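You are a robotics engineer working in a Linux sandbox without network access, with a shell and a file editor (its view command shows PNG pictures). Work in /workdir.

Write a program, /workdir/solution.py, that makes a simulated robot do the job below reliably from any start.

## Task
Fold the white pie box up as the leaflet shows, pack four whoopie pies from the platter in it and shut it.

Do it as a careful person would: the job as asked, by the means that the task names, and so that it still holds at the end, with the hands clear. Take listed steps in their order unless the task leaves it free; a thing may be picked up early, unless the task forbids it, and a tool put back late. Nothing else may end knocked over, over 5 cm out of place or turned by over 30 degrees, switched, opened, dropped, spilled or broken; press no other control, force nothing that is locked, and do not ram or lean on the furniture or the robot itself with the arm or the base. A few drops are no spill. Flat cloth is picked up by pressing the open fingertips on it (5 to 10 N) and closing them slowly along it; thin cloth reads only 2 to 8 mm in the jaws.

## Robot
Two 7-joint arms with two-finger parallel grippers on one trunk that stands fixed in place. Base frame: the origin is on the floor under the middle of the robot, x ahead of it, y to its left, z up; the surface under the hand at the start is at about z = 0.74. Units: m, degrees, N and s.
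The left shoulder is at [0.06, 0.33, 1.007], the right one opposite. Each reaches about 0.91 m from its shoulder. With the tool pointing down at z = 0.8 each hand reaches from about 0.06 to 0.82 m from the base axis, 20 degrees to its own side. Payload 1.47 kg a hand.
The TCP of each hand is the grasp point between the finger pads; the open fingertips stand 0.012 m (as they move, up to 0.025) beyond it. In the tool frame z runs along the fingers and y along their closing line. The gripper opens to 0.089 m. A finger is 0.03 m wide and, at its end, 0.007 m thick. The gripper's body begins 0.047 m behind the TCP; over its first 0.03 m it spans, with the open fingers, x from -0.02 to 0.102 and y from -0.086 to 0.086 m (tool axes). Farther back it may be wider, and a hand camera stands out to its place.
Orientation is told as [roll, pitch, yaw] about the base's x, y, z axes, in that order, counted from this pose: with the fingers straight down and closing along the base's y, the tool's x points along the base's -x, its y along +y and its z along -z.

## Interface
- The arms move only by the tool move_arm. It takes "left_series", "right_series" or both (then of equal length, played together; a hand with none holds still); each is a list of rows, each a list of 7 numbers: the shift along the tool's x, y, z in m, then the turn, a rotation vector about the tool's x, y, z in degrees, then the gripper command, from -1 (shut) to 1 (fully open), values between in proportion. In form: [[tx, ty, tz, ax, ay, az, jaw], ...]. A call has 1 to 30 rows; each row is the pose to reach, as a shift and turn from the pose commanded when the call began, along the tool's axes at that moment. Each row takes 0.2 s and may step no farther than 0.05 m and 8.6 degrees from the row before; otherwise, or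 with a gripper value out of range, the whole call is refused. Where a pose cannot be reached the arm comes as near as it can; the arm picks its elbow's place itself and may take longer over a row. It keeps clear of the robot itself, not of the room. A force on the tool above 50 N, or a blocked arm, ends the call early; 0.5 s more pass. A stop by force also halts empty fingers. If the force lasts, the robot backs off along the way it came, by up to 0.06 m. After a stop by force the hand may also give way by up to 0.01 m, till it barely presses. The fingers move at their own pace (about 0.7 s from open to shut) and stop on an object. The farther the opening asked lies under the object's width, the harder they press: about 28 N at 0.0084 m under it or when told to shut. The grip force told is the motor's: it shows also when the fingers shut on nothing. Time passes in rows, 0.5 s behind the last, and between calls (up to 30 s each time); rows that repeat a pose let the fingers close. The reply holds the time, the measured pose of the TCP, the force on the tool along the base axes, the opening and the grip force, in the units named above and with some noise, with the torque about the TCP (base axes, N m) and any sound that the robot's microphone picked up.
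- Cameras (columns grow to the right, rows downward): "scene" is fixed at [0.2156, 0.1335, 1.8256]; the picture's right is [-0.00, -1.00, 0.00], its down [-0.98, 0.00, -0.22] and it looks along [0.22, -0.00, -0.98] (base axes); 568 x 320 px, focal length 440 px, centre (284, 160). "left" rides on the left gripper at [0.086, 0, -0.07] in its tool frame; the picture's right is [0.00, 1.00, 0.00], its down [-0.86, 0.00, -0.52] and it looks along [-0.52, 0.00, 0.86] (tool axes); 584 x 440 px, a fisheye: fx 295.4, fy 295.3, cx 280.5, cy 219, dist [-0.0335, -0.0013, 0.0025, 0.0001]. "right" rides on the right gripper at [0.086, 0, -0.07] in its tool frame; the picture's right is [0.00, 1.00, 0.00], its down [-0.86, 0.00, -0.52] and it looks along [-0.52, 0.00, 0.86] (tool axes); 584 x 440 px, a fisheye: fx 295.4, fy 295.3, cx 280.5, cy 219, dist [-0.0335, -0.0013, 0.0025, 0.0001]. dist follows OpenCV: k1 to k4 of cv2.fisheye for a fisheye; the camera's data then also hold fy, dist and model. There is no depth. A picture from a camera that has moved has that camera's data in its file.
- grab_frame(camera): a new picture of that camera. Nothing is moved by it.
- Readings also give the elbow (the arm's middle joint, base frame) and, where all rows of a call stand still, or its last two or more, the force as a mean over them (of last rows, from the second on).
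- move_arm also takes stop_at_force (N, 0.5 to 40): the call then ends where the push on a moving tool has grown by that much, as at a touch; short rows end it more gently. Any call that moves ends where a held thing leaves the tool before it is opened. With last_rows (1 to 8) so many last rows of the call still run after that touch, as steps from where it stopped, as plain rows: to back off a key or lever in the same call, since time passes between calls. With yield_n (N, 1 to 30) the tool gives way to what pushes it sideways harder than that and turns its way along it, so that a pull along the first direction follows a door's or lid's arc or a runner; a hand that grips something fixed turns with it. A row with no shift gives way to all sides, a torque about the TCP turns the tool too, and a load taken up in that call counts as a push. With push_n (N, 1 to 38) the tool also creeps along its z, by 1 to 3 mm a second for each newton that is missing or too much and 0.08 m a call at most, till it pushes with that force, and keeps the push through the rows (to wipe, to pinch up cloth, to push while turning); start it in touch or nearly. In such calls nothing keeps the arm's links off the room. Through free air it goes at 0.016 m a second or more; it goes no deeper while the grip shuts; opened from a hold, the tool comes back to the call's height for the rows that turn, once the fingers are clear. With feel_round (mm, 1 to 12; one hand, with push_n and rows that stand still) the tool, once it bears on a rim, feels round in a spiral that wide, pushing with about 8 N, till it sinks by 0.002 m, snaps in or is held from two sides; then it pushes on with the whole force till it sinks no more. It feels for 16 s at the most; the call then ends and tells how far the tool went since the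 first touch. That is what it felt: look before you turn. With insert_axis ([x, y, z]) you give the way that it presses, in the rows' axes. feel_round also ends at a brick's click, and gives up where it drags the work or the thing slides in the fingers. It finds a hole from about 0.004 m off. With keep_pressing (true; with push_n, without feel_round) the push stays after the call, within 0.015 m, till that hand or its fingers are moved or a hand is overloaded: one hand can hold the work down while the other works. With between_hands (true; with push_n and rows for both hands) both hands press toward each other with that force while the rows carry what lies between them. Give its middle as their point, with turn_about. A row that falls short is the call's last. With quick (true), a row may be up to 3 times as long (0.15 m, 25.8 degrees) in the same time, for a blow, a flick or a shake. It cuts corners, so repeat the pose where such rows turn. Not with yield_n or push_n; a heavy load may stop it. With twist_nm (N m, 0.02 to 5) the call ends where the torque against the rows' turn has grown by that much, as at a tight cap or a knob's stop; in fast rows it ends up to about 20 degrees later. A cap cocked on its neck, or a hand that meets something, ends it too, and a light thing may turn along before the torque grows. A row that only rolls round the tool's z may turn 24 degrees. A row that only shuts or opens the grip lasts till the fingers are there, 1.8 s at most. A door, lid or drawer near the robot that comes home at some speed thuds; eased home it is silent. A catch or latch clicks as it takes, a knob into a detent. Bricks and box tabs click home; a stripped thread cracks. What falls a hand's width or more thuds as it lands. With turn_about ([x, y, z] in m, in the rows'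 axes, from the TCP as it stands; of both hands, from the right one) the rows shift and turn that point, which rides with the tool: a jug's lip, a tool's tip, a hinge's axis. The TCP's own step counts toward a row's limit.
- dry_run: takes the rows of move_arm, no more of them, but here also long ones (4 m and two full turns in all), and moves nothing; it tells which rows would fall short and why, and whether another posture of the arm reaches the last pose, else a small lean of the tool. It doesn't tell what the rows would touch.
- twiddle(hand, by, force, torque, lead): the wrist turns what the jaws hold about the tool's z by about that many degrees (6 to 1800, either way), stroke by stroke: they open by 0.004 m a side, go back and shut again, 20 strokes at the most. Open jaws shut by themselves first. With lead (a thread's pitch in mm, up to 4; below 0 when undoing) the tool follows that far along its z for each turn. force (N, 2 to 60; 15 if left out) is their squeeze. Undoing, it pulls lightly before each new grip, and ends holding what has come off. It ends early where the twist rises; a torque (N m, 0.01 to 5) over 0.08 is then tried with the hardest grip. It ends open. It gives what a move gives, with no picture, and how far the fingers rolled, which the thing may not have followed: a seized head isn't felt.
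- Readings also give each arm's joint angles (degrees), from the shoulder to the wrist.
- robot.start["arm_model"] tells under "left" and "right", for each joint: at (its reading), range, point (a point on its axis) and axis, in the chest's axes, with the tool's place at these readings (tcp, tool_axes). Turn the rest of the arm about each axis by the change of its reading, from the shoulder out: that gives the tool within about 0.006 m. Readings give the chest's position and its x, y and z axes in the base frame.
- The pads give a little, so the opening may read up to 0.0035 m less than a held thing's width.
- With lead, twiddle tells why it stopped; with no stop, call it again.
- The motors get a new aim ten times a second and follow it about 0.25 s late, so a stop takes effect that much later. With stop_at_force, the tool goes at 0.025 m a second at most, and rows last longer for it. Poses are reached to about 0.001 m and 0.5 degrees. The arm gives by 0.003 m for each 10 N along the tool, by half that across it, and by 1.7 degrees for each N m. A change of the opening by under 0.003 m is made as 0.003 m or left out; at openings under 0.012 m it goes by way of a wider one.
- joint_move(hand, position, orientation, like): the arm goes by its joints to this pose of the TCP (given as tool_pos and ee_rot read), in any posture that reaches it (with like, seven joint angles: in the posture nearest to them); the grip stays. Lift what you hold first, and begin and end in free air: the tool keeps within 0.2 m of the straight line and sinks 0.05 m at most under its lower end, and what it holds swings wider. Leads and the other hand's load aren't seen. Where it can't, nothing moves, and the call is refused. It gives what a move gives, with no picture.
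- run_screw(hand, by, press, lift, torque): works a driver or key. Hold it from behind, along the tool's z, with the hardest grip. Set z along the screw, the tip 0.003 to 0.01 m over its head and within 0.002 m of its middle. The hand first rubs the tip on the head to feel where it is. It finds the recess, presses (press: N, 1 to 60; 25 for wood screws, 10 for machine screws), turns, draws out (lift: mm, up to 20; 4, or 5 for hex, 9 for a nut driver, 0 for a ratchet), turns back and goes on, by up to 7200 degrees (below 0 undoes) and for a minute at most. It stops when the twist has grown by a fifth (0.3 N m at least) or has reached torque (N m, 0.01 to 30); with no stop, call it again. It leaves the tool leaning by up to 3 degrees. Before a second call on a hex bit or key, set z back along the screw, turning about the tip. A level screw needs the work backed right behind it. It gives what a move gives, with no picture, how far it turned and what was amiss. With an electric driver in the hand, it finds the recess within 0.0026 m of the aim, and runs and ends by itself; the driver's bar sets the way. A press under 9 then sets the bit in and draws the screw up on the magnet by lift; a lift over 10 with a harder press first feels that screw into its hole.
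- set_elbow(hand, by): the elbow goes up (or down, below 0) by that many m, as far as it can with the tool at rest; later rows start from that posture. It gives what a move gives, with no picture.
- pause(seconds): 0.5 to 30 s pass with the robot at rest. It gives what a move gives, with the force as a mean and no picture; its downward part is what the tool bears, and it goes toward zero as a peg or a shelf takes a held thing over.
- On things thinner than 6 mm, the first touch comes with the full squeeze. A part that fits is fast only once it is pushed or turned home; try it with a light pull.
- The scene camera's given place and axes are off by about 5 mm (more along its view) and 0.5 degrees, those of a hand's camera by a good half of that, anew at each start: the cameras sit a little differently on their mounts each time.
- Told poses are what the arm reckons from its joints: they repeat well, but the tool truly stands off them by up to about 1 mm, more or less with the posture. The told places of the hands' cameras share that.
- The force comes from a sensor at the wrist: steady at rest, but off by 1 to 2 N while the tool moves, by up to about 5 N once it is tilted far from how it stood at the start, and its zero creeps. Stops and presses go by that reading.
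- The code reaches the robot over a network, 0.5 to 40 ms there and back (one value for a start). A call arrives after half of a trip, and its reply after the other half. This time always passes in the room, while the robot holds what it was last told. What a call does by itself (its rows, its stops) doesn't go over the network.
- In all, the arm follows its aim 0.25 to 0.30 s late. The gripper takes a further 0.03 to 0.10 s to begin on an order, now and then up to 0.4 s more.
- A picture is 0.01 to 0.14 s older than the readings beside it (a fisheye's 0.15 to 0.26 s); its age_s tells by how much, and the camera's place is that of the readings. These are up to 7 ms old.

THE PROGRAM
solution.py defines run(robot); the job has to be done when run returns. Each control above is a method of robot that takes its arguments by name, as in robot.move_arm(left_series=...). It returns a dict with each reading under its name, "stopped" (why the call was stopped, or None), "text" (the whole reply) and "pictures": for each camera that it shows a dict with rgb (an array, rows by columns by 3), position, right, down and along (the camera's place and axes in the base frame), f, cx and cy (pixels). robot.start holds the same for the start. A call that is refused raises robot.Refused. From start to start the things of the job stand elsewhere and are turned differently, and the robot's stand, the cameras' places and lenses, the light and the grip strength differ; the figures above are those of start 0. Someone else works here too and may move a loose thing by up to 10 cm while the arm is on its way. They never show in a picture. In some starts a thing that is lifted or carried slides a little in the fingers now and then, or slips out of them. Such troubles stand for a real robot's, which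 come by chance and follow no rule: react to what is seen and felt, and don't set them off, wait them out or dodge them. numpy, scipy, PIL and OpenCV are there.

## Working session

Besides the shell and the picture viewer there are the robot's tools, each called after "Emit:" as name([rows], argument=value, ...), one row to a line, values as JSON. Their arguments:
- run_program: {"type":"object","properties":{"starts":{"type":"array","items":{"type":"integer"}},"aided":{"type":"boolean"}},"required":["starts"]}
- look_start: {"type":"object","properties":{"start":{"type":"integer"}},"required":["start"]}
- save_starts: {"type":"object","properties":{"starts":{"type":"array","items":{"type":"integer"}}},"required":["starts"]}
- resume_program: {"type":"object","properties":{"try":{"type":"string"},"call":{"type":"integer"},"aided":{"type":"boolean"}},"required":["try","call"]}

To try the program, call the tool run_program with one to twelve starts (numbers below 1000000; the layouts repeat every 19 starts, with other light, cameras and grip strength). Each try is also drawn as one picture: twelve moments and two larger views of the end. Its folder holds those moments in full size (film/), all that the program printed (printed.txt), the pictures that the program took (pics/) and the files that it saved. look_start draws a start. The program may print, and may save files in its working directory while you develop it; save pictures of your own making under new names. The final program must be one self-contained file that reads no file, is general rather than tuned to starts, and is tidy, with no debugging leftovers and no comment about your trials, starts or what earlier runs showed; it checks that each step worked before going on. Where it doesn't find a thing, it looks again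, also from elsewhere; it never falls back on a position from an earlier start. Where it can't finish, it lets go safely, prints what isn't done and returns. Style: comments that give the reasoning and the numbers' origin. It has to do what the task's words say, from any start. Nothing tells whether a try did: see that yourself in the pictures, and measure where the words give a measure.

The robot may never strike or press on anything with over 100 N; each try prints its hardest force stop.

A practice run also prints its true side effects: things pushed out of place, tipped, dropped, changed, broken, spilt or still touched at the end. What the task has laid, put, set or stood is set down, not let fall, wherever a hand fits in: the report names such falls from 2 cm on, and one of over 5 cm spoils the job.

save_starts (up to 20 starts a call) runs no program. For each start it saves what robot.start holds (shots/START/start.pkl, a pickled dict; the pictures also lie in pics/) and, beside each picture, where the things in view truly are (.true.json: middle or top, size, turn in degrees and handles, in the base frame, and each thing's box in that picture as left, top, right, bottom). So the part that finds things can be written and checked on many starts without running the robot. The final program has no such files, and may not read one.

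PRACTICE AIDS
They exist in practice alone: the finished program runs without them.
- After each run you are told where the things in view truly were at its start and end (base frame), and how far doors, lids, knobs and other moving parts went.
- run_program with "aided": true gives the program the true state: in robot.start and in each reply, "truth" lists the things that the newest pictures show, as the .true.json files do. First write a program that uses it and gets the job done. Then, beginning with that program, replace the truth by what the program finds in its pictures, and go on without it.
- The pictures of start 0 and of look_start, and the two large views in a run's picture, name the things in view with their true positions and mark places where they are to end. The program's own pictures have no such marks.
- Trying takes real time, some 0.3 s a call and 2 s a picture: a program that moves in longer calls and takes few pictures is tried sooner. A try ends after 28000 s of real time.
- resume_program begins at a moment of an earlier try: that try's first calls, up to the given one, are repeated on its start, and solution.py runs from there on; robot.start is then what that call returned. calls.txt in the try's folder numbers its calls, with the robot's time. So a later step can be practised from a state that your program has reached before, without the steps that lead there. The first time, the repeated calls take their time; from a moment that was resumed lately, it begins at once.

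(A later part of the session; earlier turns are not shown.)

```bash
cd /workdir; ls; ls runs | tail -20; cat runs/060_start52/log.txt | head -120
```

```text
__pycache__
dev
last.sh
log.txt
mont.py
pics
runs
shots
show.sh
solution.py
src
start0
tools.py
052_start43
052_start44
052_start45
052_start46
052_start47
052_start48
052_start49
052_start50
052_start51
053_start39
054_start39
055_start39
056_start39
057_start39
058_start39
059_start39
060_start52
060_start53
060_start54
060_start55
   jm 1 left t2 [  14.  -28.  -11.  129.   -5.   79. -140.] elbow 1.29 err [ 0.1  0.  -0. ]
   jm 2 right t4 [  47.  -25.  -21.  125.   -9.   78. -151.] elbow 1.2939 err [-0.5  0.6 -0.5]
#11 SURVEY q 0.87 [448.6 243.2  26.6] err [ 0.4  0.2 -0.1] {} clicks 0 t12 [(-145, -397, 26), (-140, -306, 26), (-227, -302, 26), (-231, -393, 26)] J [-15 -20   5 130   2  70 -11] [ 65  22 -18  83   7  76  46]
   mounts {'left': array([-1.4, -0.8,  0.4, -0. , -0.1, -0.1]), 'right': array([-0.7,  0.6,  3.9,  0. ,  0.2, -0.1])}
== raise_side -1 call 11
== slide_blank call 11 14 [435. 260.   0.]
     #12 t19 slide_blank:1022<make_room:1010 | l [ -0.1 210.2  80.2] F[ 0.   0.1 -0.1] w0.0 g22.2 j7 -121 e1300 | r [  -0.1 -125.5   80.3] F[-0.   0.1  0.2] w0.0 g22.4 j7 -127 e1195 {'X': 448.0, 'Y': 243.0, 'Z': 741.0, 'yaw': 27.0}
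   confirm q 0.67 [0.9 1.8 0.5]
     #14 t20 slide_blank:1024<make_room:1010 | l [ -0.  210.1  12. ] F[-0.1  0.  -0.1] w0.0 g22.8 j7 -124 e1303 | r [  -0.2 -125.1   11.8] F[0.  0.1 0. ] w0.0 g22.4 j7 -126 e1171 
     #15 t22 slide_blank:1025<make_room:1010 | l [  0.3 210.3   3.5] F[-0.3  0.3  0.2] w0.0 g22.3 j7 -125 e1303 
     #16 t24 slide_blank:1025<make_room:1010 | r [   0.4 -124.9    6.1] F[ 0.1 -0.2  0.3] w0.0 g22.1 j7 -126 e1169 
     #17 t28 slide_blank:1034<make_room:1010 | l [ 89.5 209.2   5.3] F[-0.   0.1  0. ] w0.0 g22.6 j7 -159 e1286 | r [-61.6 -91.    7.8] F[ 0.  -0.4  0.2] w0.0 g22.5 j7 -96 e1204 {'X': 435.0, 'Y': 259.0, 'yaw': 6.0}
#22 LOOK q 1.0 [436.3 259.2   6.4] err [ 0.8  0.4 -0. ] {} clicks 0 t31  J [   0  -17  -15  127   -5   70 -157] [  46   32   11   67   -6   82 -123]
     #23 t34 hover:796<raise_side:1060 | r [-168.7   -0.2   79.9] F[ 0.1 -0.3  0.5] w40.0 g0.0 j7 -106 e1221 
   confirm q 0.99 [ 0.4  0.8 -0.1]
     #25 t35 land:801<raise_side:1061 | r [-169.1   -0.7    8.5] F[ 0.1 -0.1  0. ] w40.0 g0.1 j7 -104 e1196 
     #26 t36 land:802<raise_side:1061 | r [-168.7   -0.2    3.4] F[-0.  -0.4  0.6] w40.0 g0.1 j7 -104 e1193 
!!! While trying to raise the near side: the fingers did not land on the table beside the card.
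#31 LOOK q 1.0 [436.4 259.3   6.4] err [ 0.9  0.5 -0. ] {'near side': (0, 0.0)} clicks 0 t42  J [   0  -17  -15  127   -5   70 -157] [  44   32   14   67   -8   82 -123]
== raise_side -1 call 31
     #32 t44 hover:796<raise_side:1060 | r [-168.9    0.3   79.7] F[ 0.1 -0.1  0. ] w40.3 g0.0 j7 -105 e1219 
   confirm q 0.99 [ 0.2  0.9 -0.1]
     #34 t45 land:801<raise_side:1061 | r [-169.2   -0.9    7.9] F[-0.1 -0.1  0. ] w40.3 g0.1 j7 -104 e1194 
     #35 t47 land:802<raise_side:1061 | r [-168.5   -0.1    3.4] F[-0.1 -0.1  0.3] w40.3 g0.0 j7 -104 e1192 
!!! While trying to raise the near side: the fingers did not land on the table beside the card.
#40 LOOK q 1.0 [436.3 258.8   6.4] err [0.8 0.  0. ] {'near side': (0, 0.0)} clicks 0 t51  J [   3  -27   -9  136   -5   71 -149] [  39   16   16   91   -4   74 -125]
== raise_side -1 call 40
     #41 t53 hover:796<raise_side:1060 | r [-169.5   -0.2   79.3] F[ 0.1 -0.3  0.3] w40.0 g0.1 j7 -105 e1219 
   confirm q 0.99 [-0.6  2.5 -0.1]
     #43 t54 land:801<raise_side:1061 | r [-168.2    0.1    8.4] F[0. 0. 0.] w40.0 g0.1 j7 -103 e1193 
     #44 t56 land:802<raise_side:1061 | r [-167.9    0.1    3.3] F[-0.  -0.2  0.6] w40.0 g0.1 j7 -103 e1191 
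!!! While trying to raise the near side: the fingers did not land on the table beside the card.
   >> 45 ['right hand out of reach, approached as far as the arm can: row 9 (row 9: the arm is stretched; short by 0.03 m and 0.0 degrees)']
   >> REFUSED joint_move it found no way there; nothing moved
   jm 46 right t61 [  46.  -24.  -20.  125.   -8.   78. -151.] elbow 1.294 err [-0.4 -0.6 -0.6]
   >> 47 ['right hand out of reach, approached as far as the arm can: row 11 (row 11: the arm is stretched; short by 0.024 m and 0.0 degrees)']
   jm 48 left t65 [  14.  -28.  -11.  129.   -5.   78. -140.] elbow 1.29 err [-0.7 -0.2  0.3]
   jm 49 right t68 [  46.  -24.  -21.  125.   -9.   78. -151.] elbow 1.2941 err [ 0.2 -0.3  0.3]
#52 LOOK q 1.0 [436.  259.    6.4] err [ 0.6  0.2 -0. ] {'near side': (0, 0.0)} clicks 0 t69  J [  14  -28  -11  129   -5   78 -140] [  46  -24  -21  125   -8   78 -151]
== raise_side -1 call 52
     #53 t72 hover:796<raise_side:1060 | r [-168.4   -0.1   80.1] F[-0.  -0.1  0. ] w40.0 g0.1 j7 -111 e1222 
   confirm q 0.99 [ 0.9  1.9 -0.2]
     #55 t74 land:801<raise_side:1061 | r [-168.6   -0.1    9. ] F[-0.1  0.  -0.1] w40.0 g0.0 j7 -111 e1198 
     #56 t75 land:802<raise_side:1061 | r [-168.3   -0.3    3.5] F[ 0.1 -0.2  0.7] w40.0 g0.0 j7 -111 e1195 
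!!! While trying to raise the near side: the fingers did not land on the table beside the card.
#61 LOOK q 0.99 [436.5 259.2   6.4] err [1.2 0.2 0.1] {'near side': (0, None)} clicks 0 t79  J [  12  -12  -19  122   -4   69 -150] [  50   29   -4   72    2   80 -134]
== raise_side -1 call 61
     #62 t82 hover:796<raise_side:1060 | r [-168.7    0.5   80.1] F[ 0.   0.1 -0.1] w40.3 g0.1 j7 -111 e1222 
   confirm q 0.99 [ 0.5  1.6 -0.1]
     #64 t83 land:801<raise_side:1061 | r [-168.5    0.3    8.9] F[ 0.1  0.1 -0.1] w40.0 g0.0 j7 -112 e1197 
     #65 t84 land:802<raise_side:1061 | r [-168.1    0.6    3.4] F[ 0.3 -0.4  0.6] w40.0 g0.1 j7 -111 e1195 
!!! While trying to raise the near side: the fingers did not land on the table beside the card.
#70 LOOK q 1.0 [436.2 259.5   6.4] err [ 0.7  0.7 -0. ] {'near side': (0, 0.0)} clicks 0 t88  J [   6  -21  -27  129  -10   70 -161] [  59   39   -2   55    1   86 -123]
!!! Giving up: 5 attempts to raise the near side failed. Not done: raise the near side, raise the far side, fold the front ears in, raise the front wall, roll the front wall over the ears, fold the back ears in, lift the lid off the table, stand the back wall and lid up, fold the near wing in, fold the far wing in, fold the flap in, pack pie 1, pack pie 2, pack pie 3, pack pie 4, shut the lid.
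     #71 t89 run:1481 | l [ -4.4 232.2 254. ] F[-0.2  0.2 -0.1] w88.7 g0.0 j7 -161 e1297 | r [-34.2 -37.1 255.1] F[0.2 0.  0.2] w88.7 g0.1 j7 -123 e1200 
END 71 89.3 {'lid': 0.0, 'front wall': 0.0, 'near side': 0.0, 'near wing': 0.0, 'far wing': 0.0, 'back wall': -0.0, 'wall top': 0.1, 'near front ear': 0.0, 'flap': 0.0, 'inner wall': 0.0}
```

```bash
cd /workdir; wc -l src/*.py; cat src/d_arms.py
```

```text
  184 src/a_model.py
  277 src/b_vision.py
  114 src/c_ground.py
  189 src/d_arms.py
  721 src/e_job.py
 1485 total

# ---------------------------------------------------------------------------------- moving

WIDE = 88.9  # the gripper's full opening
# Joint angles with the elbow up and every joint far from its ends, over the middle of the table.
EASY_POSTURE = {L: [12, -22, -15, 128, -6, 70, -135], R: [50, 10, -3, 100, 0, 72, -132]}


class Arms:
    """Moves the hands through poses (TCP, tool axes, opening) given in the base frame."""

    def __init__(self, robot):
        self.robot, self.reply = robot, robot.start
        self.aim = {hand: (*self.measured(hand), self.opening(hand)) for hand in (L, R)}
        self.pressing = set()
        self.clicks = 0

    def measured(self, hand):
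        turn = Rotation.from_euler('xyz', self.reply[hand + '_ee_rot'], degrees=True)
        return 1000 * np.array(self.reply[hand + '_tool_pos']), turn.as_matrix() @ DOWN

    def opening(self, hand):
        return 1000 * self.reply[hand + '_opening']

    def force(self, hand):
        return np.array(self.reply.get(hand + '_mean force', self.reply[hand + '_wrist_force']))

    def grip(self, hand):
        return self.reply[hand + '_grip_force']

    def tips(self, hand):
        position, axes = self.measured(hand)
        return position + tip_reach(self.opening(hand)) * axes[:, 2]

    def picture(self, hand):
        return self.robot.grab_frame(camera=hand)['pictures'][hand]

    def give(self, hand):
        """The tool's shift per newton in this posture. Springy joints account for most of it; the
        figures are fitted to presses on the table. Aiming off by this times a force applies it."""
        model = self.robot.start['arm_model'][hand]
        turn, shift, axes, points = np.eye(3), np.zeros(3), [], []
        changes = np.subtract(self.reply[hand + '_joint angles'], model['at'])
        for axis, point, change in zip(model['axis'], model['point'], changes):
            axes.append(turn @ axis)
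            points.append(turn @ point + shift)
            joint = about(axes[-1], change)
            turn, shift = joint @ turn, joint @ (shift - points[-1]) + points[-1]
        levers = np.cross(axes, turn @ model['tcp'] + shift - np.array(points)).T
        along = self.aim[hand][1][:, 2]
        return (levers * 1300 / vec(1500, 1500, 1000, 1000, 1000, 800, 800) @ levers.T
                + 0.16 * np.eye(3) + 0.08 * np.outer(along, along))

    def play(self, paths, **options):
        """Play one pose a row for each hand. Returns whether a touch ended it early."""
        # A hand that gets no rows relaxes, so one that presses is told to stay.
        paths = {**{hand: [self.aim[hand]] for hand in self.pressing}, **paths}
        count = max(map(len, paths.values()))
        paths = {hand: list(path) + [path[-1]] * (count - len(path)) for hand, path in paths.items()}
        done = resumed = 0
        while done < count:
            series = {hand + '_series': [self.row(hand, pose) for pose in path[done:done + 30]]
                      for hand, path in paths.items()}
            try:
                self.reply = self.robot.move_arm(**series, **options)
            except self.robot.Refused as refusal:
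                raise Trouble(refusal) from None
            why, text = self.reply['stopped'], self.reply['text']
            self.clicks += text.count('click')
            for hand, path in paths.items():
                self.aim[hand] = path[done:done + 30][-1]
                if why or hand + ' hand out of reach' in text:
                    self.resync(hand)
            if 'out of reach' in text:
                raise Trouble('a hand could not reach its place')
            row = re.search(r'row (\d+)', why or '')
            if not why:
                done += 30
            elif 'held thing' in why and row and resumed < 8:
                # Card that gives between the fingers can be taken for a lost load.
                done, resumed = done + int(row[1]) - 1, resumed + 1
                paths = self.rejoin(paths, done)
                count = len(next(iter(paths.values())))
            elif 'stop_at_force' in options and 'limit' not in why:
                return True
            else:
                raise Trouble(why)
        return False

    def resync(self, hand):
        """After a stop, the robot counts from the measured pose instead of the one aimed at."""
        position, axes = self.measured(hand)
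        same = Rotation.from_matrix(self.aim[hand][1].T @ axes).magnitude() < np.radians(1)
        self.aim[hand] = position, self.aim[hand][1] if same else axes, self.aim[hand][2]

    def by_joints(self, hand, pose):
        """Go through free air into an easy posture, where the robot finds a way."""
        orientation = Rotation.from_matrix(pose[1] @ DOWN).as_euler('xyz', degrees=True)
        try:
            self.reply = self.robot.joint_move(hand=hand, position=(pose[0] / 1000).tolist(),
                                               orientation=orientation.tolist(), like=EASY_POSTURE[hand])
        except self.robot.Refused:
            return
        self.aim[hand] = *pose[:2], self.aim[hand][2]
        if self.reply['stopped']:
            self.resync(hand)

    def rejoin(self, paths, row):
        """Put in the rows that lead from where the hands stopped back to their paths."""
        leads = {hand: self.route(hand, [path[row]])[:-1] for hand, path in paths.items()}
        count = max(map(len, leads.values()))
        return {hand: path[:row] + leads[hand] + [path[row]] * (count - len(leads[hand])) + path[row:]
                for hand, path in paths.items()}

    def row(self, hand, pose):
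        position, axes, _ = self.aim[hand]
        return [*((pose[0] - position) @ axes / 1000).tolist(),
                *Rotation.from_matrix(axes.T @ pose[1]).as_rotvec(degrees=True).tolist(),
                float(np.clip(2 * pose[2] / WIDE - 1, -1, 1))]

    def route(self, hand, poses, step=45):
        """Straight lines through the poses, within the 50 mm and 8.6 degrees that a row may go."""
        rows, (start, axes, _) = [], self.aim[hand]
        for position, goal, opening in poses:
            turn = Rotation.from_matrix(axes.T @ goal).as_rotvec(degrees=True)
            count = int(max(np.linalg.norm(position - start) / step, np.linalg.norm(turn) / 8) - 1e-6) + 1
            rows += [(start + (position - start) * k, axes @ about(turn, k), opening)
                     for k in np.arange(1, count + 1) / count]
            start, axes = position, goal
        return rows

    def go_both(self, ways, step=45, wait=0, **options):
        paths = {hand: self.route(hand, poses, step) for hand, poses in ways.items()}
        return self.play({hand: path + path[-1:] * wait for hand, path in paths.items()}, **options)

    def go(self, hand, *poses, **options):
        return self.go_both({hand: poses}, **options)

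    def offset(self, hand, by):
        return shifted(self.aim[hand], np.asarray(by, float))

    def raised(self, hand, height):
        """The present pose with the fingertips at least this high over the table."""
        position, axes, opening = self.aim[hand]
        return self.offset(hand, UP * max(0, TABLE + height - position[2] - tip_reach(opening) * axes[2, 2]))

    def jaw(self, hand, opening, wait=2):
        self.go(hand, (*self.aim[hand][:2], opening), wait=wait)

    def touch(self, hand, depth=15):
        """Go down until the fingertips bear 2 N; returns their height over the table. A stop takes
        effect 0.3 s late, which at 10 mm/s is 3 mm and about 10 N more."""
        if not self.go(hand, self.offset(hand, -depth * UP), step=2, stop_at_force=2):
            raise Trouble('the fingertips met nothing')
        return self.tips(hand)[2] - TABLE

    def press(self, hand, force):
        """Go down to a touch, press and stay so. Returns a function giving the pose that adds a
        further force to the press."""
        self.touch(hand)
        touching, give = self.aim[hand], self.give(hand)

        def pushing(extra=0):
            return shifted(touching, give @ (extra - force * UP))

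        self.go(hand, pushing(), step=4)
        self.pressing.add(hand)
        return pushing

    def ease(self, hand):
        """Take a press back straight off the card; going up from the aim would drag it along."""
        self.pressing.discard(hand)
        self.go(hand, (self.measured(hand)[0] + 3 * UP, *self.aim[hand][1:]), step=5)

    def heading(self, hand):
        """The tool's yaw, counted the way round that this wrist can turn."""
        y_axis = self.aim[hand][1][:, 1]
        low = -45 if hand == L else -315
        return (np.degrees(np.arctan2(-y_axis[0], y_axis[1])) - low) % 360 + low

    def face(self, yaws):
        """Spin upright hands about their own axes, which may go at 24 degrees a row."""
        for _ in range(2):  # a row's turn is told from the call's start, so it must stay under 180
            turns = {hand: np.clip(yaw - self.heading(hand), -170, 170) for hand, yaw in yaws.items()}
            count = int(np.ceil(max(map(abs, turns.values())) / 22 - 0.02))
            if count:
                self.play({hand: [(self.aim[hand][0], self.aim[hand][1] @ rz(-turn * k / count), self.aim[hand][2])
                                  for k in range(1, count + 1)] for hand, turn in turns.items()})
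```

```bash
cd /workdir; sed -n 1,370p src/e_job.py
```

```text
# ---------------------------------------------------------------------------------- folding

class Lever:
    """Raises a panel that lies flat on the table, where no finger fits under it. With the jaws
    40 mm open, one fingertip pushes into the panel's free edge and lifts it by friction. The hand
    then twists so that the other finger, whose tip is by now lower than the card, takes over and
    can't slip off. The other hand holds the card down meanwhile.

    out leads from the crease to the free edge, which is length away; across runs along the crease.
    lift is the force at the edge that makes the crease yield (about 0.27 N m for these creases),
    and push, at least twice that, presses hard enough for friction to carry it."""

    def __init__(self, job, hand, name, crease, out, across, length, lift, push, turn=np.eye(3)):
        self.job, self.arms, self.box, self.hand = job, job.arms, job.box, hand
        self.flat = job.box.folds[name] < 10
        self.crease, self.out, self.across = vec(*crease, 0), vec(*out, 0), vec(*across, 0)
        self.length, self.lift, self.push, self.turn = length, lift, push, turn
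        self.edge = self.floor = 0.0  # how far the edge and the table are felt to be off the model
        self.give = self.holding = None

    def pose(self, out, up, twist=0, lean=0):
        """The foremost finger corner this far out from the crease, the lowest this high. The
        corners lie half the opening plus a fingertip's 7 mm aside, and half its 30 mm ahead."""
        turn = about(np.cross(self.across, self.out), twist) @ about(np.cross(UP, self.across), lean)
        corners = np.array([27 * k * self.across - 15 * self.out for k in (-1, 1)]) @ turn.T
        tips = (self.crease + self.out * (out + self.edge - (corners @ self.out).min())
                + UP * (up + self.floor - corners[:, 2].min()))
        return self.box.pose(tips, turn @ self.turn, 40)

    def hover(self, height=80):
        self.arms.go(self.hand, self.pose(self.length + 9, height, 5), wait=1)
        self.job.confirm(self.hand)

    def land(self):
        """Feel for the table 9 mm outside the edge."""
        self.arms.go(self.hand, self.pose(self.length + 9, 9, 5), wait=1)
        self.floor = self.arms.touch(self.hand)
        if abs(self.floor) > 2.2:  # on the card they would stand 3 mm up
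            raise Trouble('the fingers did not land on the table beside the card')
        self.give = self.arms.give(self.hand)

    def play(self, rows):
        """Rows are (out, up, push inwards, push upwards, twist, lean). The holding hand pushes
        back against three quarters of the inward force, and the table's friction does the rest."""
        out = self.box.axes @ self.out
        forces = [UP * row[3] - out * row[2] for row in rows]
        self.arms.play({
            self.hand: [shifted(self.pose(*row[:2], *row[4:]), self.give @ force)
                        for row, force in zip(rows, forces)],
            OTHER[self.hand]: [self.holding(-0.75 * force * (1, 1, 0)) for force in forces]})

    def stroke(self, holding, top=88):
        """Bring the panel up and ease it back; from upright it stays at 40 degrees or so. holding
        is the other hand's press, as Arms.press returns it."""
        self.holding, length, push = holding, self.length, self.push
        # A light press on the table keeps the fingertip from riding up over the card.
        self.play([(length + 4, 0, 0, -2, 5)] + [(length, 0, push * k, -2.5, 5) for k in (0, 0.3, 0.65, 1, 1)])
        if self.flat:
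            self.edge += (self.arms.measured(self.hand)[0] - self.pose(length, 0, 5)[0]) @ self.box.axes @ self.out

        def lift(angle):  # the crease's resistance at the edge: it yields at 14 degrees, then softens
            return self.lift * np.interp(angle, (0, 14, 60, 90), (0, 1, 0.75, 0.65))

        gap = 7  # leaning 8 degrees lifts the first finger this far, and the card with it
        first = np.degrees(gap / length)
        rows = [(length, 0, push, lift(first * k) - 1, 5, 8 * k) for k in (0.1, 0.25, 0.45, 0.65, 0.85, 1)]
        rows += [(length, 0, 0.9 * push, lift(first) - 1, twist, 8) for twist in (3, 1, -1, -3, -5)]
        for angle in np.r_[np.linspace(first, 30, int(length / 10))[1:], np.arange(36, top + 1, 6.5)]:
            # The steeper the panel, the more of the turning is done by the inward push alone.
            inwards = min(0.9 * push, 1.25 * lift(angle) / sind(angle))
            upwards = max(-1, (lift(angle) - inwards * sind(angle)) / cosd(angle))
            below = np.interp(angle, (25, 88), (gap, 2 * gap))
            rows.append((length * cosd(angle), length * sind(angle) - below, inwards, upwards, -5, 8))
        self.play(rows + rows[-1:])
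        self.play([(length * cosd(angle) + clear, length * sind(angle) - 2 * gap, 0, 0, -5, 8)
                   for angle, clear in ((80, 0), (70, 0), (60, 0), (50, 1), (42, 4), (38, 8)) if angle < top])

    def leave(self):
        clear = self.pose(self.length + 12, 0.6 * self.length)
        self.arms.go(self.hand, clear, shifted(clear, 50 * UP))


HOME = {L: (180, 35), R: (-90, 0)}  # v and yaw of the hands over the box between steps
HOME_HEIGHT = 255                   # from here each camera sees nearly the whole blank
CLEAR = {L: 200, R: 100}            # heights that clear the open lid, and the walls and pies
VIEWPOINTS = ((0, 0), (-40, -60), (40, 60), (40, -50), (-30, 50))  # shifts of home for further looks
LEAN_AWAY = {L: rx(-35) @ rz(180), R: rx(35)}  # a holding hand leans to its own side, clear of the other
# The best y for the box while the hands work on its front and on its lid: either end then lies
# between the shoulders, and the blank's front end stays clear of the right arm's side of the table.
FRONT_WORK, LID_WORK = 260, 130
# With the front wall locked, the side walls and front ears are drawn upright too.
LOCKED = {'front wall': 89.5, 'wall top': 85, 'inner wall': 94, 'near side': 89, 'far side': 89,
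          'near front ear': 89.5, 'far front ear': 89.5}
PIE_GRIP = 47  # the cake gives way with about 0.45 N a mm from 52 on: 2 N here, far under the 7 that dent
# Where the pies go: 18 mm apart, and far enough from the walls for the lid's wings and flap.
PLACES = ((36, 37), (-36, 37), (36, -35), (-36, -35))

# rests are the angles at which a step's creases come to rest, slack how far they may fall short.
Step = collections.namedtuple('Step', 'what action rests slack check', defaults=(14, lambda: True))


class Job:
    def __init__(self, robot):
        self.arms, self.ground = Arms(robot), Ground()
        self.mounts = {L: np.zeros(6), R: np.zeros(6)}
        self.views, self.box = {}, None
        self.to_confirm = self.doubted = self.lid_stood = False

    # ------------------------------------------------------------------------------ looking

    def view(self, hand, close=False):
        return View(hand, self.arms.picture(hand), self.mounts[hand], self.views[hand] if close else None)

    def home(self, over):
        """Both hands straight up out of the work, then high above this place, open for the view."""
        arms = self.arms
        for hand in list(arms.pressing):
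            arms.ease(hand)
        above = Frame(*np.clip(over[:2], (360, 60), (520, 330)))  # within both arms' reach
        for _ in range(2):
            try:
                arms.go_both({hand: [arms.raised(hand, CLEAR[hand]),
                                     above.pose((0, v, HOME_HEIGHT), rz(arms.heading(hand)), WIDE)]
                              for hand, (v, _) in HOME.items()})
                arms.face({hand: yaw for hand, (_, yaw) in HOME.items()})
                break
            except Trouble:
                self.unwind()
        for hand in HOME:
            # The arm picks its elbow's place as it goes, and over many moves the shoulder's three
            # joints drift towards postures from which the next step is out of reach.
            if np.abs(np.subtract(arms.reply[hand + '_joint angles'], EASY_POSTURE[hand])[:3]).max() > 40:
                arms.by_joints(hand, arms.aim[hand])
        arms.go_both({hand: [arms.aim[hand]] for hand in HOME})  # a picture is up to 0.26 s old

    def unwind(self):
        """Bring each arm into an easy posture, high over its own side of the table."""
        for hand, y in ((L, 330), (R, -200)):
            self.arms.by_joints(hand, Frame(400, y, HOME[hand][1]).pose((0, 0, 300), opening=WIDE))

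    def survey(self):
        """Find the flat blank, from up to three places. Seen from opposite headings, a camera's
        mounting error shows with opposite signs, so the same fit takes it from 3 mm down to about 1."""
        self.unwind()
        for over in ((400, 150), (480, 280), (380, 60)):
            self.home(over)
            self.views = {hand: self.view(hand) for hand in (L, R)}
            self.arms.face({L: 180, R: -180})
            self.arms.go_both({hand: [self.arms.offset(hand, (30, 60, 0))] for hand in (L, R)}, wait=2)
            views = [*self.views.values(), self.view(L), self.view(R)]
            mounts = dict(self.mounts)
            box, share = fit_box(views, search_box(views, Box(430, 200, 0), np.arange(-60, 61, 5)), {}, mounts)
            if share > 0.75:  # a wrong fit matches well under half of the outline
                self.mounts, self.box, self.to_confirm = mounts, box, True
                self.ground.add(views, box)
                return
        raise Trouble('the blank was not found')

    def look(self, expected=None, viewpoint=0):
        """Go home and fit the box again; if it isn't where it was, search, also from elsewhere."""
        expected, over = expected or {}, self.box.place[:2]
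        for aside in np.roll(VIEWPOINTS, -viewpoint, 0):
            self.home(over + aside)
            self.views = {hand: self.view(hand) for hand in (L, R)}
            views = list(self.views.values())
            fits = [fit_step(views, self.box, expected)]
            if fits[0][1] < 0.8:
                for case in (expected, {}):
                    found = search_box(views, self.box.folded(case), self.box.yaw + np.arange(-45, 46, 5))
                    fits.append(fit_step(views, Box(*found.place, self.box.folds), expected))
            box, share = max(fits, key=lambda fit: fit[1])
            if share > 0.6:
                break
        else:
            raise Trouble('the box was not found again')
        self.box, self.to_confirm, self.doubted = box, box.differs(self.box) or not self.doubted, False
        self.ground.add(views, box)

    def confirm(self, hand):
        """Just before a step's first touch, check that nobody has moved the box since the look.
        If the next look shows that the doubt was unfounded, the retry goes without this check."""
        if self.to_confirm:
            self.to_confirm = False
            spread = {name: 5 for name, angle in self.box.folds.items() if angle}
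            box, share = fit_box([self.view(hand, close=True)], self.box, spread)
            self.doubted = share < 0.45 or box.differs(self.box)  # from so close the fingers hide much
            if self.doubted:
                raise Trouble('the box does not seem to be where it was seen')

    def pies_in(self, view):
        """The pies in a picture: in the box, on the bare table, or on the platter."""
        inside = fill([self.box.world(BASE)])
        beside = ((grown(self.ground.top(), -30) > 0) & (grown(inside, 21) == 0)
                  & (np.linalg.norm(MAP_POINTS[..., :2] - SHOULDER[R], axis=-1) < LONGEST_REACH))
        bare = cv2.blur(np.float32(view.cardness < -0.5), (27, 27)) > 0.25  # blue shows all round
        return distinct(find_pies(view, CARD, grown(inside, -18) > 0) + find_pies(view, 0, beside & bare)
                        + find_pies(view, PLATTER, beside & ~bare))

    # ------------------------------------------------------------------------------ handling

    def let_go(self):
        """After trouble, set down a pie that may be held and free the card without pulling at it."""
        arms = self.arms
        with contextlib.suppress(Trouble):
            if arms.aim[R][2] == PIE_GRIP:
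                arms.go(R, arms.offset(R, UP * (TABLE + 5 - arms.tips(R)[2])), step=5, stop_at_force=2.5)
                self.release_pie()
            for hand in (L, R):
                if hand in arms.pressing:
                    arms.ease(hand)
                if arms.grip(hand) > 1 and arms.opening(hand) > 1:
                    arms.jaw(hand, min(WIDE, max(36, arms.opening(hand) + 16)))

    def hold(self, hand, spot, tilt, force):
        """Press the card to the table with shut fingertips; see Arms.press for what is returned."""
        arms = self.arms
        if hand == L:
            arms.face({L: 180})
        arms.go(hand, self.box.pose((*spot, 90), tilt), wait=1)
        self.confirm(hand)
        arms.go(hand, self.box.pose((*spot, 11), tilt), wait=1)
        return arms.press(hand, force)

    def pinch(self, hand, point, turn):
        """Shut the fingers on a panel that lies between them at this point, in two stages for a soft landing."""
        self.arms.go(hand, self.box.pose(point, turn, 20), wait=1)
        self.arms.go(hand, self.box.pose(point, turn, 0), wait=3)
        if not self.has_card(hand):
            raise Trouble('the fingers did not close on the card')
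        self.arms.pressing.add(hand)

    def has_card(self, hand):
        return 1 < self.arms.opening(hand) < 6  # one thickness of it, a little askew at most

    def unpinch(self, hand):
        self.arms.pressing.discard(hand)
        self.arms.jaw(hand, 36)

    def make_room(self, needs, wishes, best_y):
        """Slide the box to where a step has room. Card can slip under the fingers, so look and repeat."""
        for _ in range(3):
            way = plan_move(self.ground, self.box, needs, wishes, best_y)
            if not way:
                return
            (self.slide_tray if self.is_locked() else self.slide_blank)(way)
            self.box = Box(*way[-1].place, self.box.folds)
            self.look()

    def slide_blank(self, way):
        """Two fingertips far apart press with 8 N and draw the blank along; it takes 2.6 N each."""
        arms, box = self.arms, self.box
        spots, turns = {L: vec(0, 210, 0), R: vec(0, -125, 0)}, {L: rz(45), R: rz(-30)}

        def pose(frame, hand, height):
            return frame.pose(spots[hand] + height * UP, turns[hand])

        arms.go_both({hand: [pose(box, hand, 80)] for hand in spots}, wait=1)
        self.confirm(L)
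        arms.go_both({hand: [pose(box, hand, 12)] for hand in spots}, wait=1)
        heights = {hand: arms.touch(hand) for hand in spots}
        paths = {}
        for hand, height in heights.items():
            give = arms.give(hand)
            poses = [pose(frame, hand, height) for frame in [box] + way]
            moves = [np.zeros(3)] + [b[0] - a[0] for a, b in zip(poses, poses[1:])]
            paths[hand] = [shifted(each, give @ (2.6 * move / (np.linalg.norm(move) + 0.5) - 8 * UP))
                           for each, move in zip(poses, moves)]
            paths[hand] += [paths[hand][-1], pose(way[-1], hand, height + 2)]
        arms.play(paths)

    def slide_tray(self, way):
        """Once it is locked, the double front wall is stiff enough to lead the box by."""
        arms = self.arms

        def pose(frame, height, opening):
            return frame.pose((0, -93, height), opening=opening)

        arms.go(R, pose(self.box, 85, 40), wait=1)
        self.confirm(R)
        arms.go(R, pose(self.box, 25, 40))
        arms.go(R, pose(self.box, 25, 18), wait=1)
        arms.go(R, pose(self.box, 25, 0), wait=3)
        arms.go(R, *[pose(frame, 25, 0) for frame in way], wait=2)
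        arms.go(R, pose(way[-1], 25, 36), wait=2)

    # ------------------------------------------------------------------------------ the box
    # A crease springs back by 50 to 65 degrees, less the longer it was held. So whatever has to
    # stand by itself is bent that far past upright and held there for 3 or 4 s.

    def raise_side(self, sign):
        name = SIDE_NAME[sign] + ' side'
        self.make_room([name], ['far side', 'front ears', 'front wall'], FRONT_WORK)
        hand = R if sign == NEAR else L
        lever = Lever(self, hand, name, (sign * 91.5, 0), (sign, 0), (0, sign), 50.5, 5.6, 12)
        lever.hover()
        lever.land()
        lever.stroke(self.hold(OTHER[hand], (-sign * 10, -sign * 15), LEAN_AWAY[OTHER[hand]], 24))
        # With the hand level again, both fingers take the wall over to 142 degrees, on an arc well
        # below its edge, and then follow it back.
        lever.play([(50, 22, 0, 0, -2, 4), (50, 24, 0, 0)])
        rows = [(36, 25, 0, 0), (26, 30, 2, 0), (15, 34, 3, 0), (5, 34, 4, 0), (-5, 34, 4, 0), (-13, 34, 4, -1),
                (-21, 34, 4, -2), (-28, 33, 4, -3), (-33, 31, 4, -3), (-36, 29, 4, -4)]
        lever.play(rows + rows[-1:] * 20)
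        lever.play([(out, up, 0, 0) for out, up in ((-33, 32), (-28, 38), (-15, 46), (0, 53), (10, 60), (10, 90))])
        self.arms.go(hand, self.box.pose((sign * 90, 120 * sign, 130), opening=40))

    def fold_ears(self, end):
        """Shut fingers come down outside each ear and sweep it round its crease to 145 degrees."""
        if end == 'front':
            self.make_room(['front ears'], ['front wall'], FRONT_WORK)
        else:
            self.make_room(['back ears', 'front grip'], ['flap', 'near wing', 'far wing'], LID_WORK)
        arms, box = self.arms, self.box
        hand, along = (R, -1) if end == 'front' else (L, 1)
        self.hold(OTHER[hand], (0, 20 if hand == R else 10), LEAN_AWAY[OTHER[hand]], 17)
        for sign in (NEAR, FAR):
            def pose(u, v, height=22):
                return box.pose((sign * u, along * v, height))

            arms.go(hand, pose(130, 128, 90), pose(130, 128), wait=1)
            arms.go(hand, pose(78, 128), pose(55, 115), pose(57, 69), step=12, wait=15)
            arms.go(hand, pose(55, 110), pose(55, 112, 90), step=20)
        arms.go(hand, box.pose((0, along * 200, 130)))

    def raise_front(self):
        """Front wall, wall top and inner wall come up as one plate, 108 mm long."""
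        self.make_room(['front wall'], [], FRONT_WORK)
        self.arms.face({R: -90})
        lever = Lever(self, R, 'front wall', (0, -96.5), (0, -1), (-1, 0), 108, 2.6, 8, rz(-90))
        lever.hover()
        lever.land()
        lever.stroke(self.hold(L, (0, 0), LEAN_AWAY[L], 22))
        lever.leave()

    def roll_front(self):
        """Roll the inner wall over the ears and down inside, while the left hand holds the far
        side. wall is the front wall's angle, roll the sum of the two creases at its top, and tilt
        how far the hand leans back from the box."""
        arms, box = self.arms, self.box

        def face(wall, roll, along=38):
            """A point on the inner wall's outer face, and its normal."""
            normal = vec(0, -sind(wall + roll), -cosd(wall + roll))
            ahead = vec(0, -cosd(wall + roll), sind(wall + roll))
            top = vec(0, -96.5 - 51.2 * cosd(wall), 1.5 + 51.2 * sind(wall))
            return top + along * ahead + 7 * (ahead if roll <= 90 else vec(0, 1, 0)) + 1.5 * normal, normal

        def across(tilt):
            return vec(0, cosd(tilt), sind(tilt))

        def shut_on(point, normal, tilt):
            return box.pose(point + 7 * abs(across(tilt) @ normal) * normal, rx(tilt))

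        def inner_on(point, tilt, opening):
            return box.pose(point - across(tilt) * opening / 2, rx(tilt), opening)

        def outer_on(height, tilt, opening):
            return box.pose(vec(0, -98, height) + across(tilt) * opening / 2, rx(tilt), opening)

        def squeeze(height, tilt):
            arms.go(R, (*outer_on(height, tilt, arms.opening(R))[:2], 0), wait=3)

        # The far side may lean out by 10 degrees, so the jaws come down wide and a little outside it.
        arms.face({L: 90})
        aside = rx(-30) @ rz(90)
        arms.go(L, box.pose((96, 35, 100), aside, 44), wait=1)
        self.confirm(L)
        arms.go(L, box.pose((96, 35, 22), aside, 44))
        self.pinch(L, (91.5, 35, 22), aside)
```

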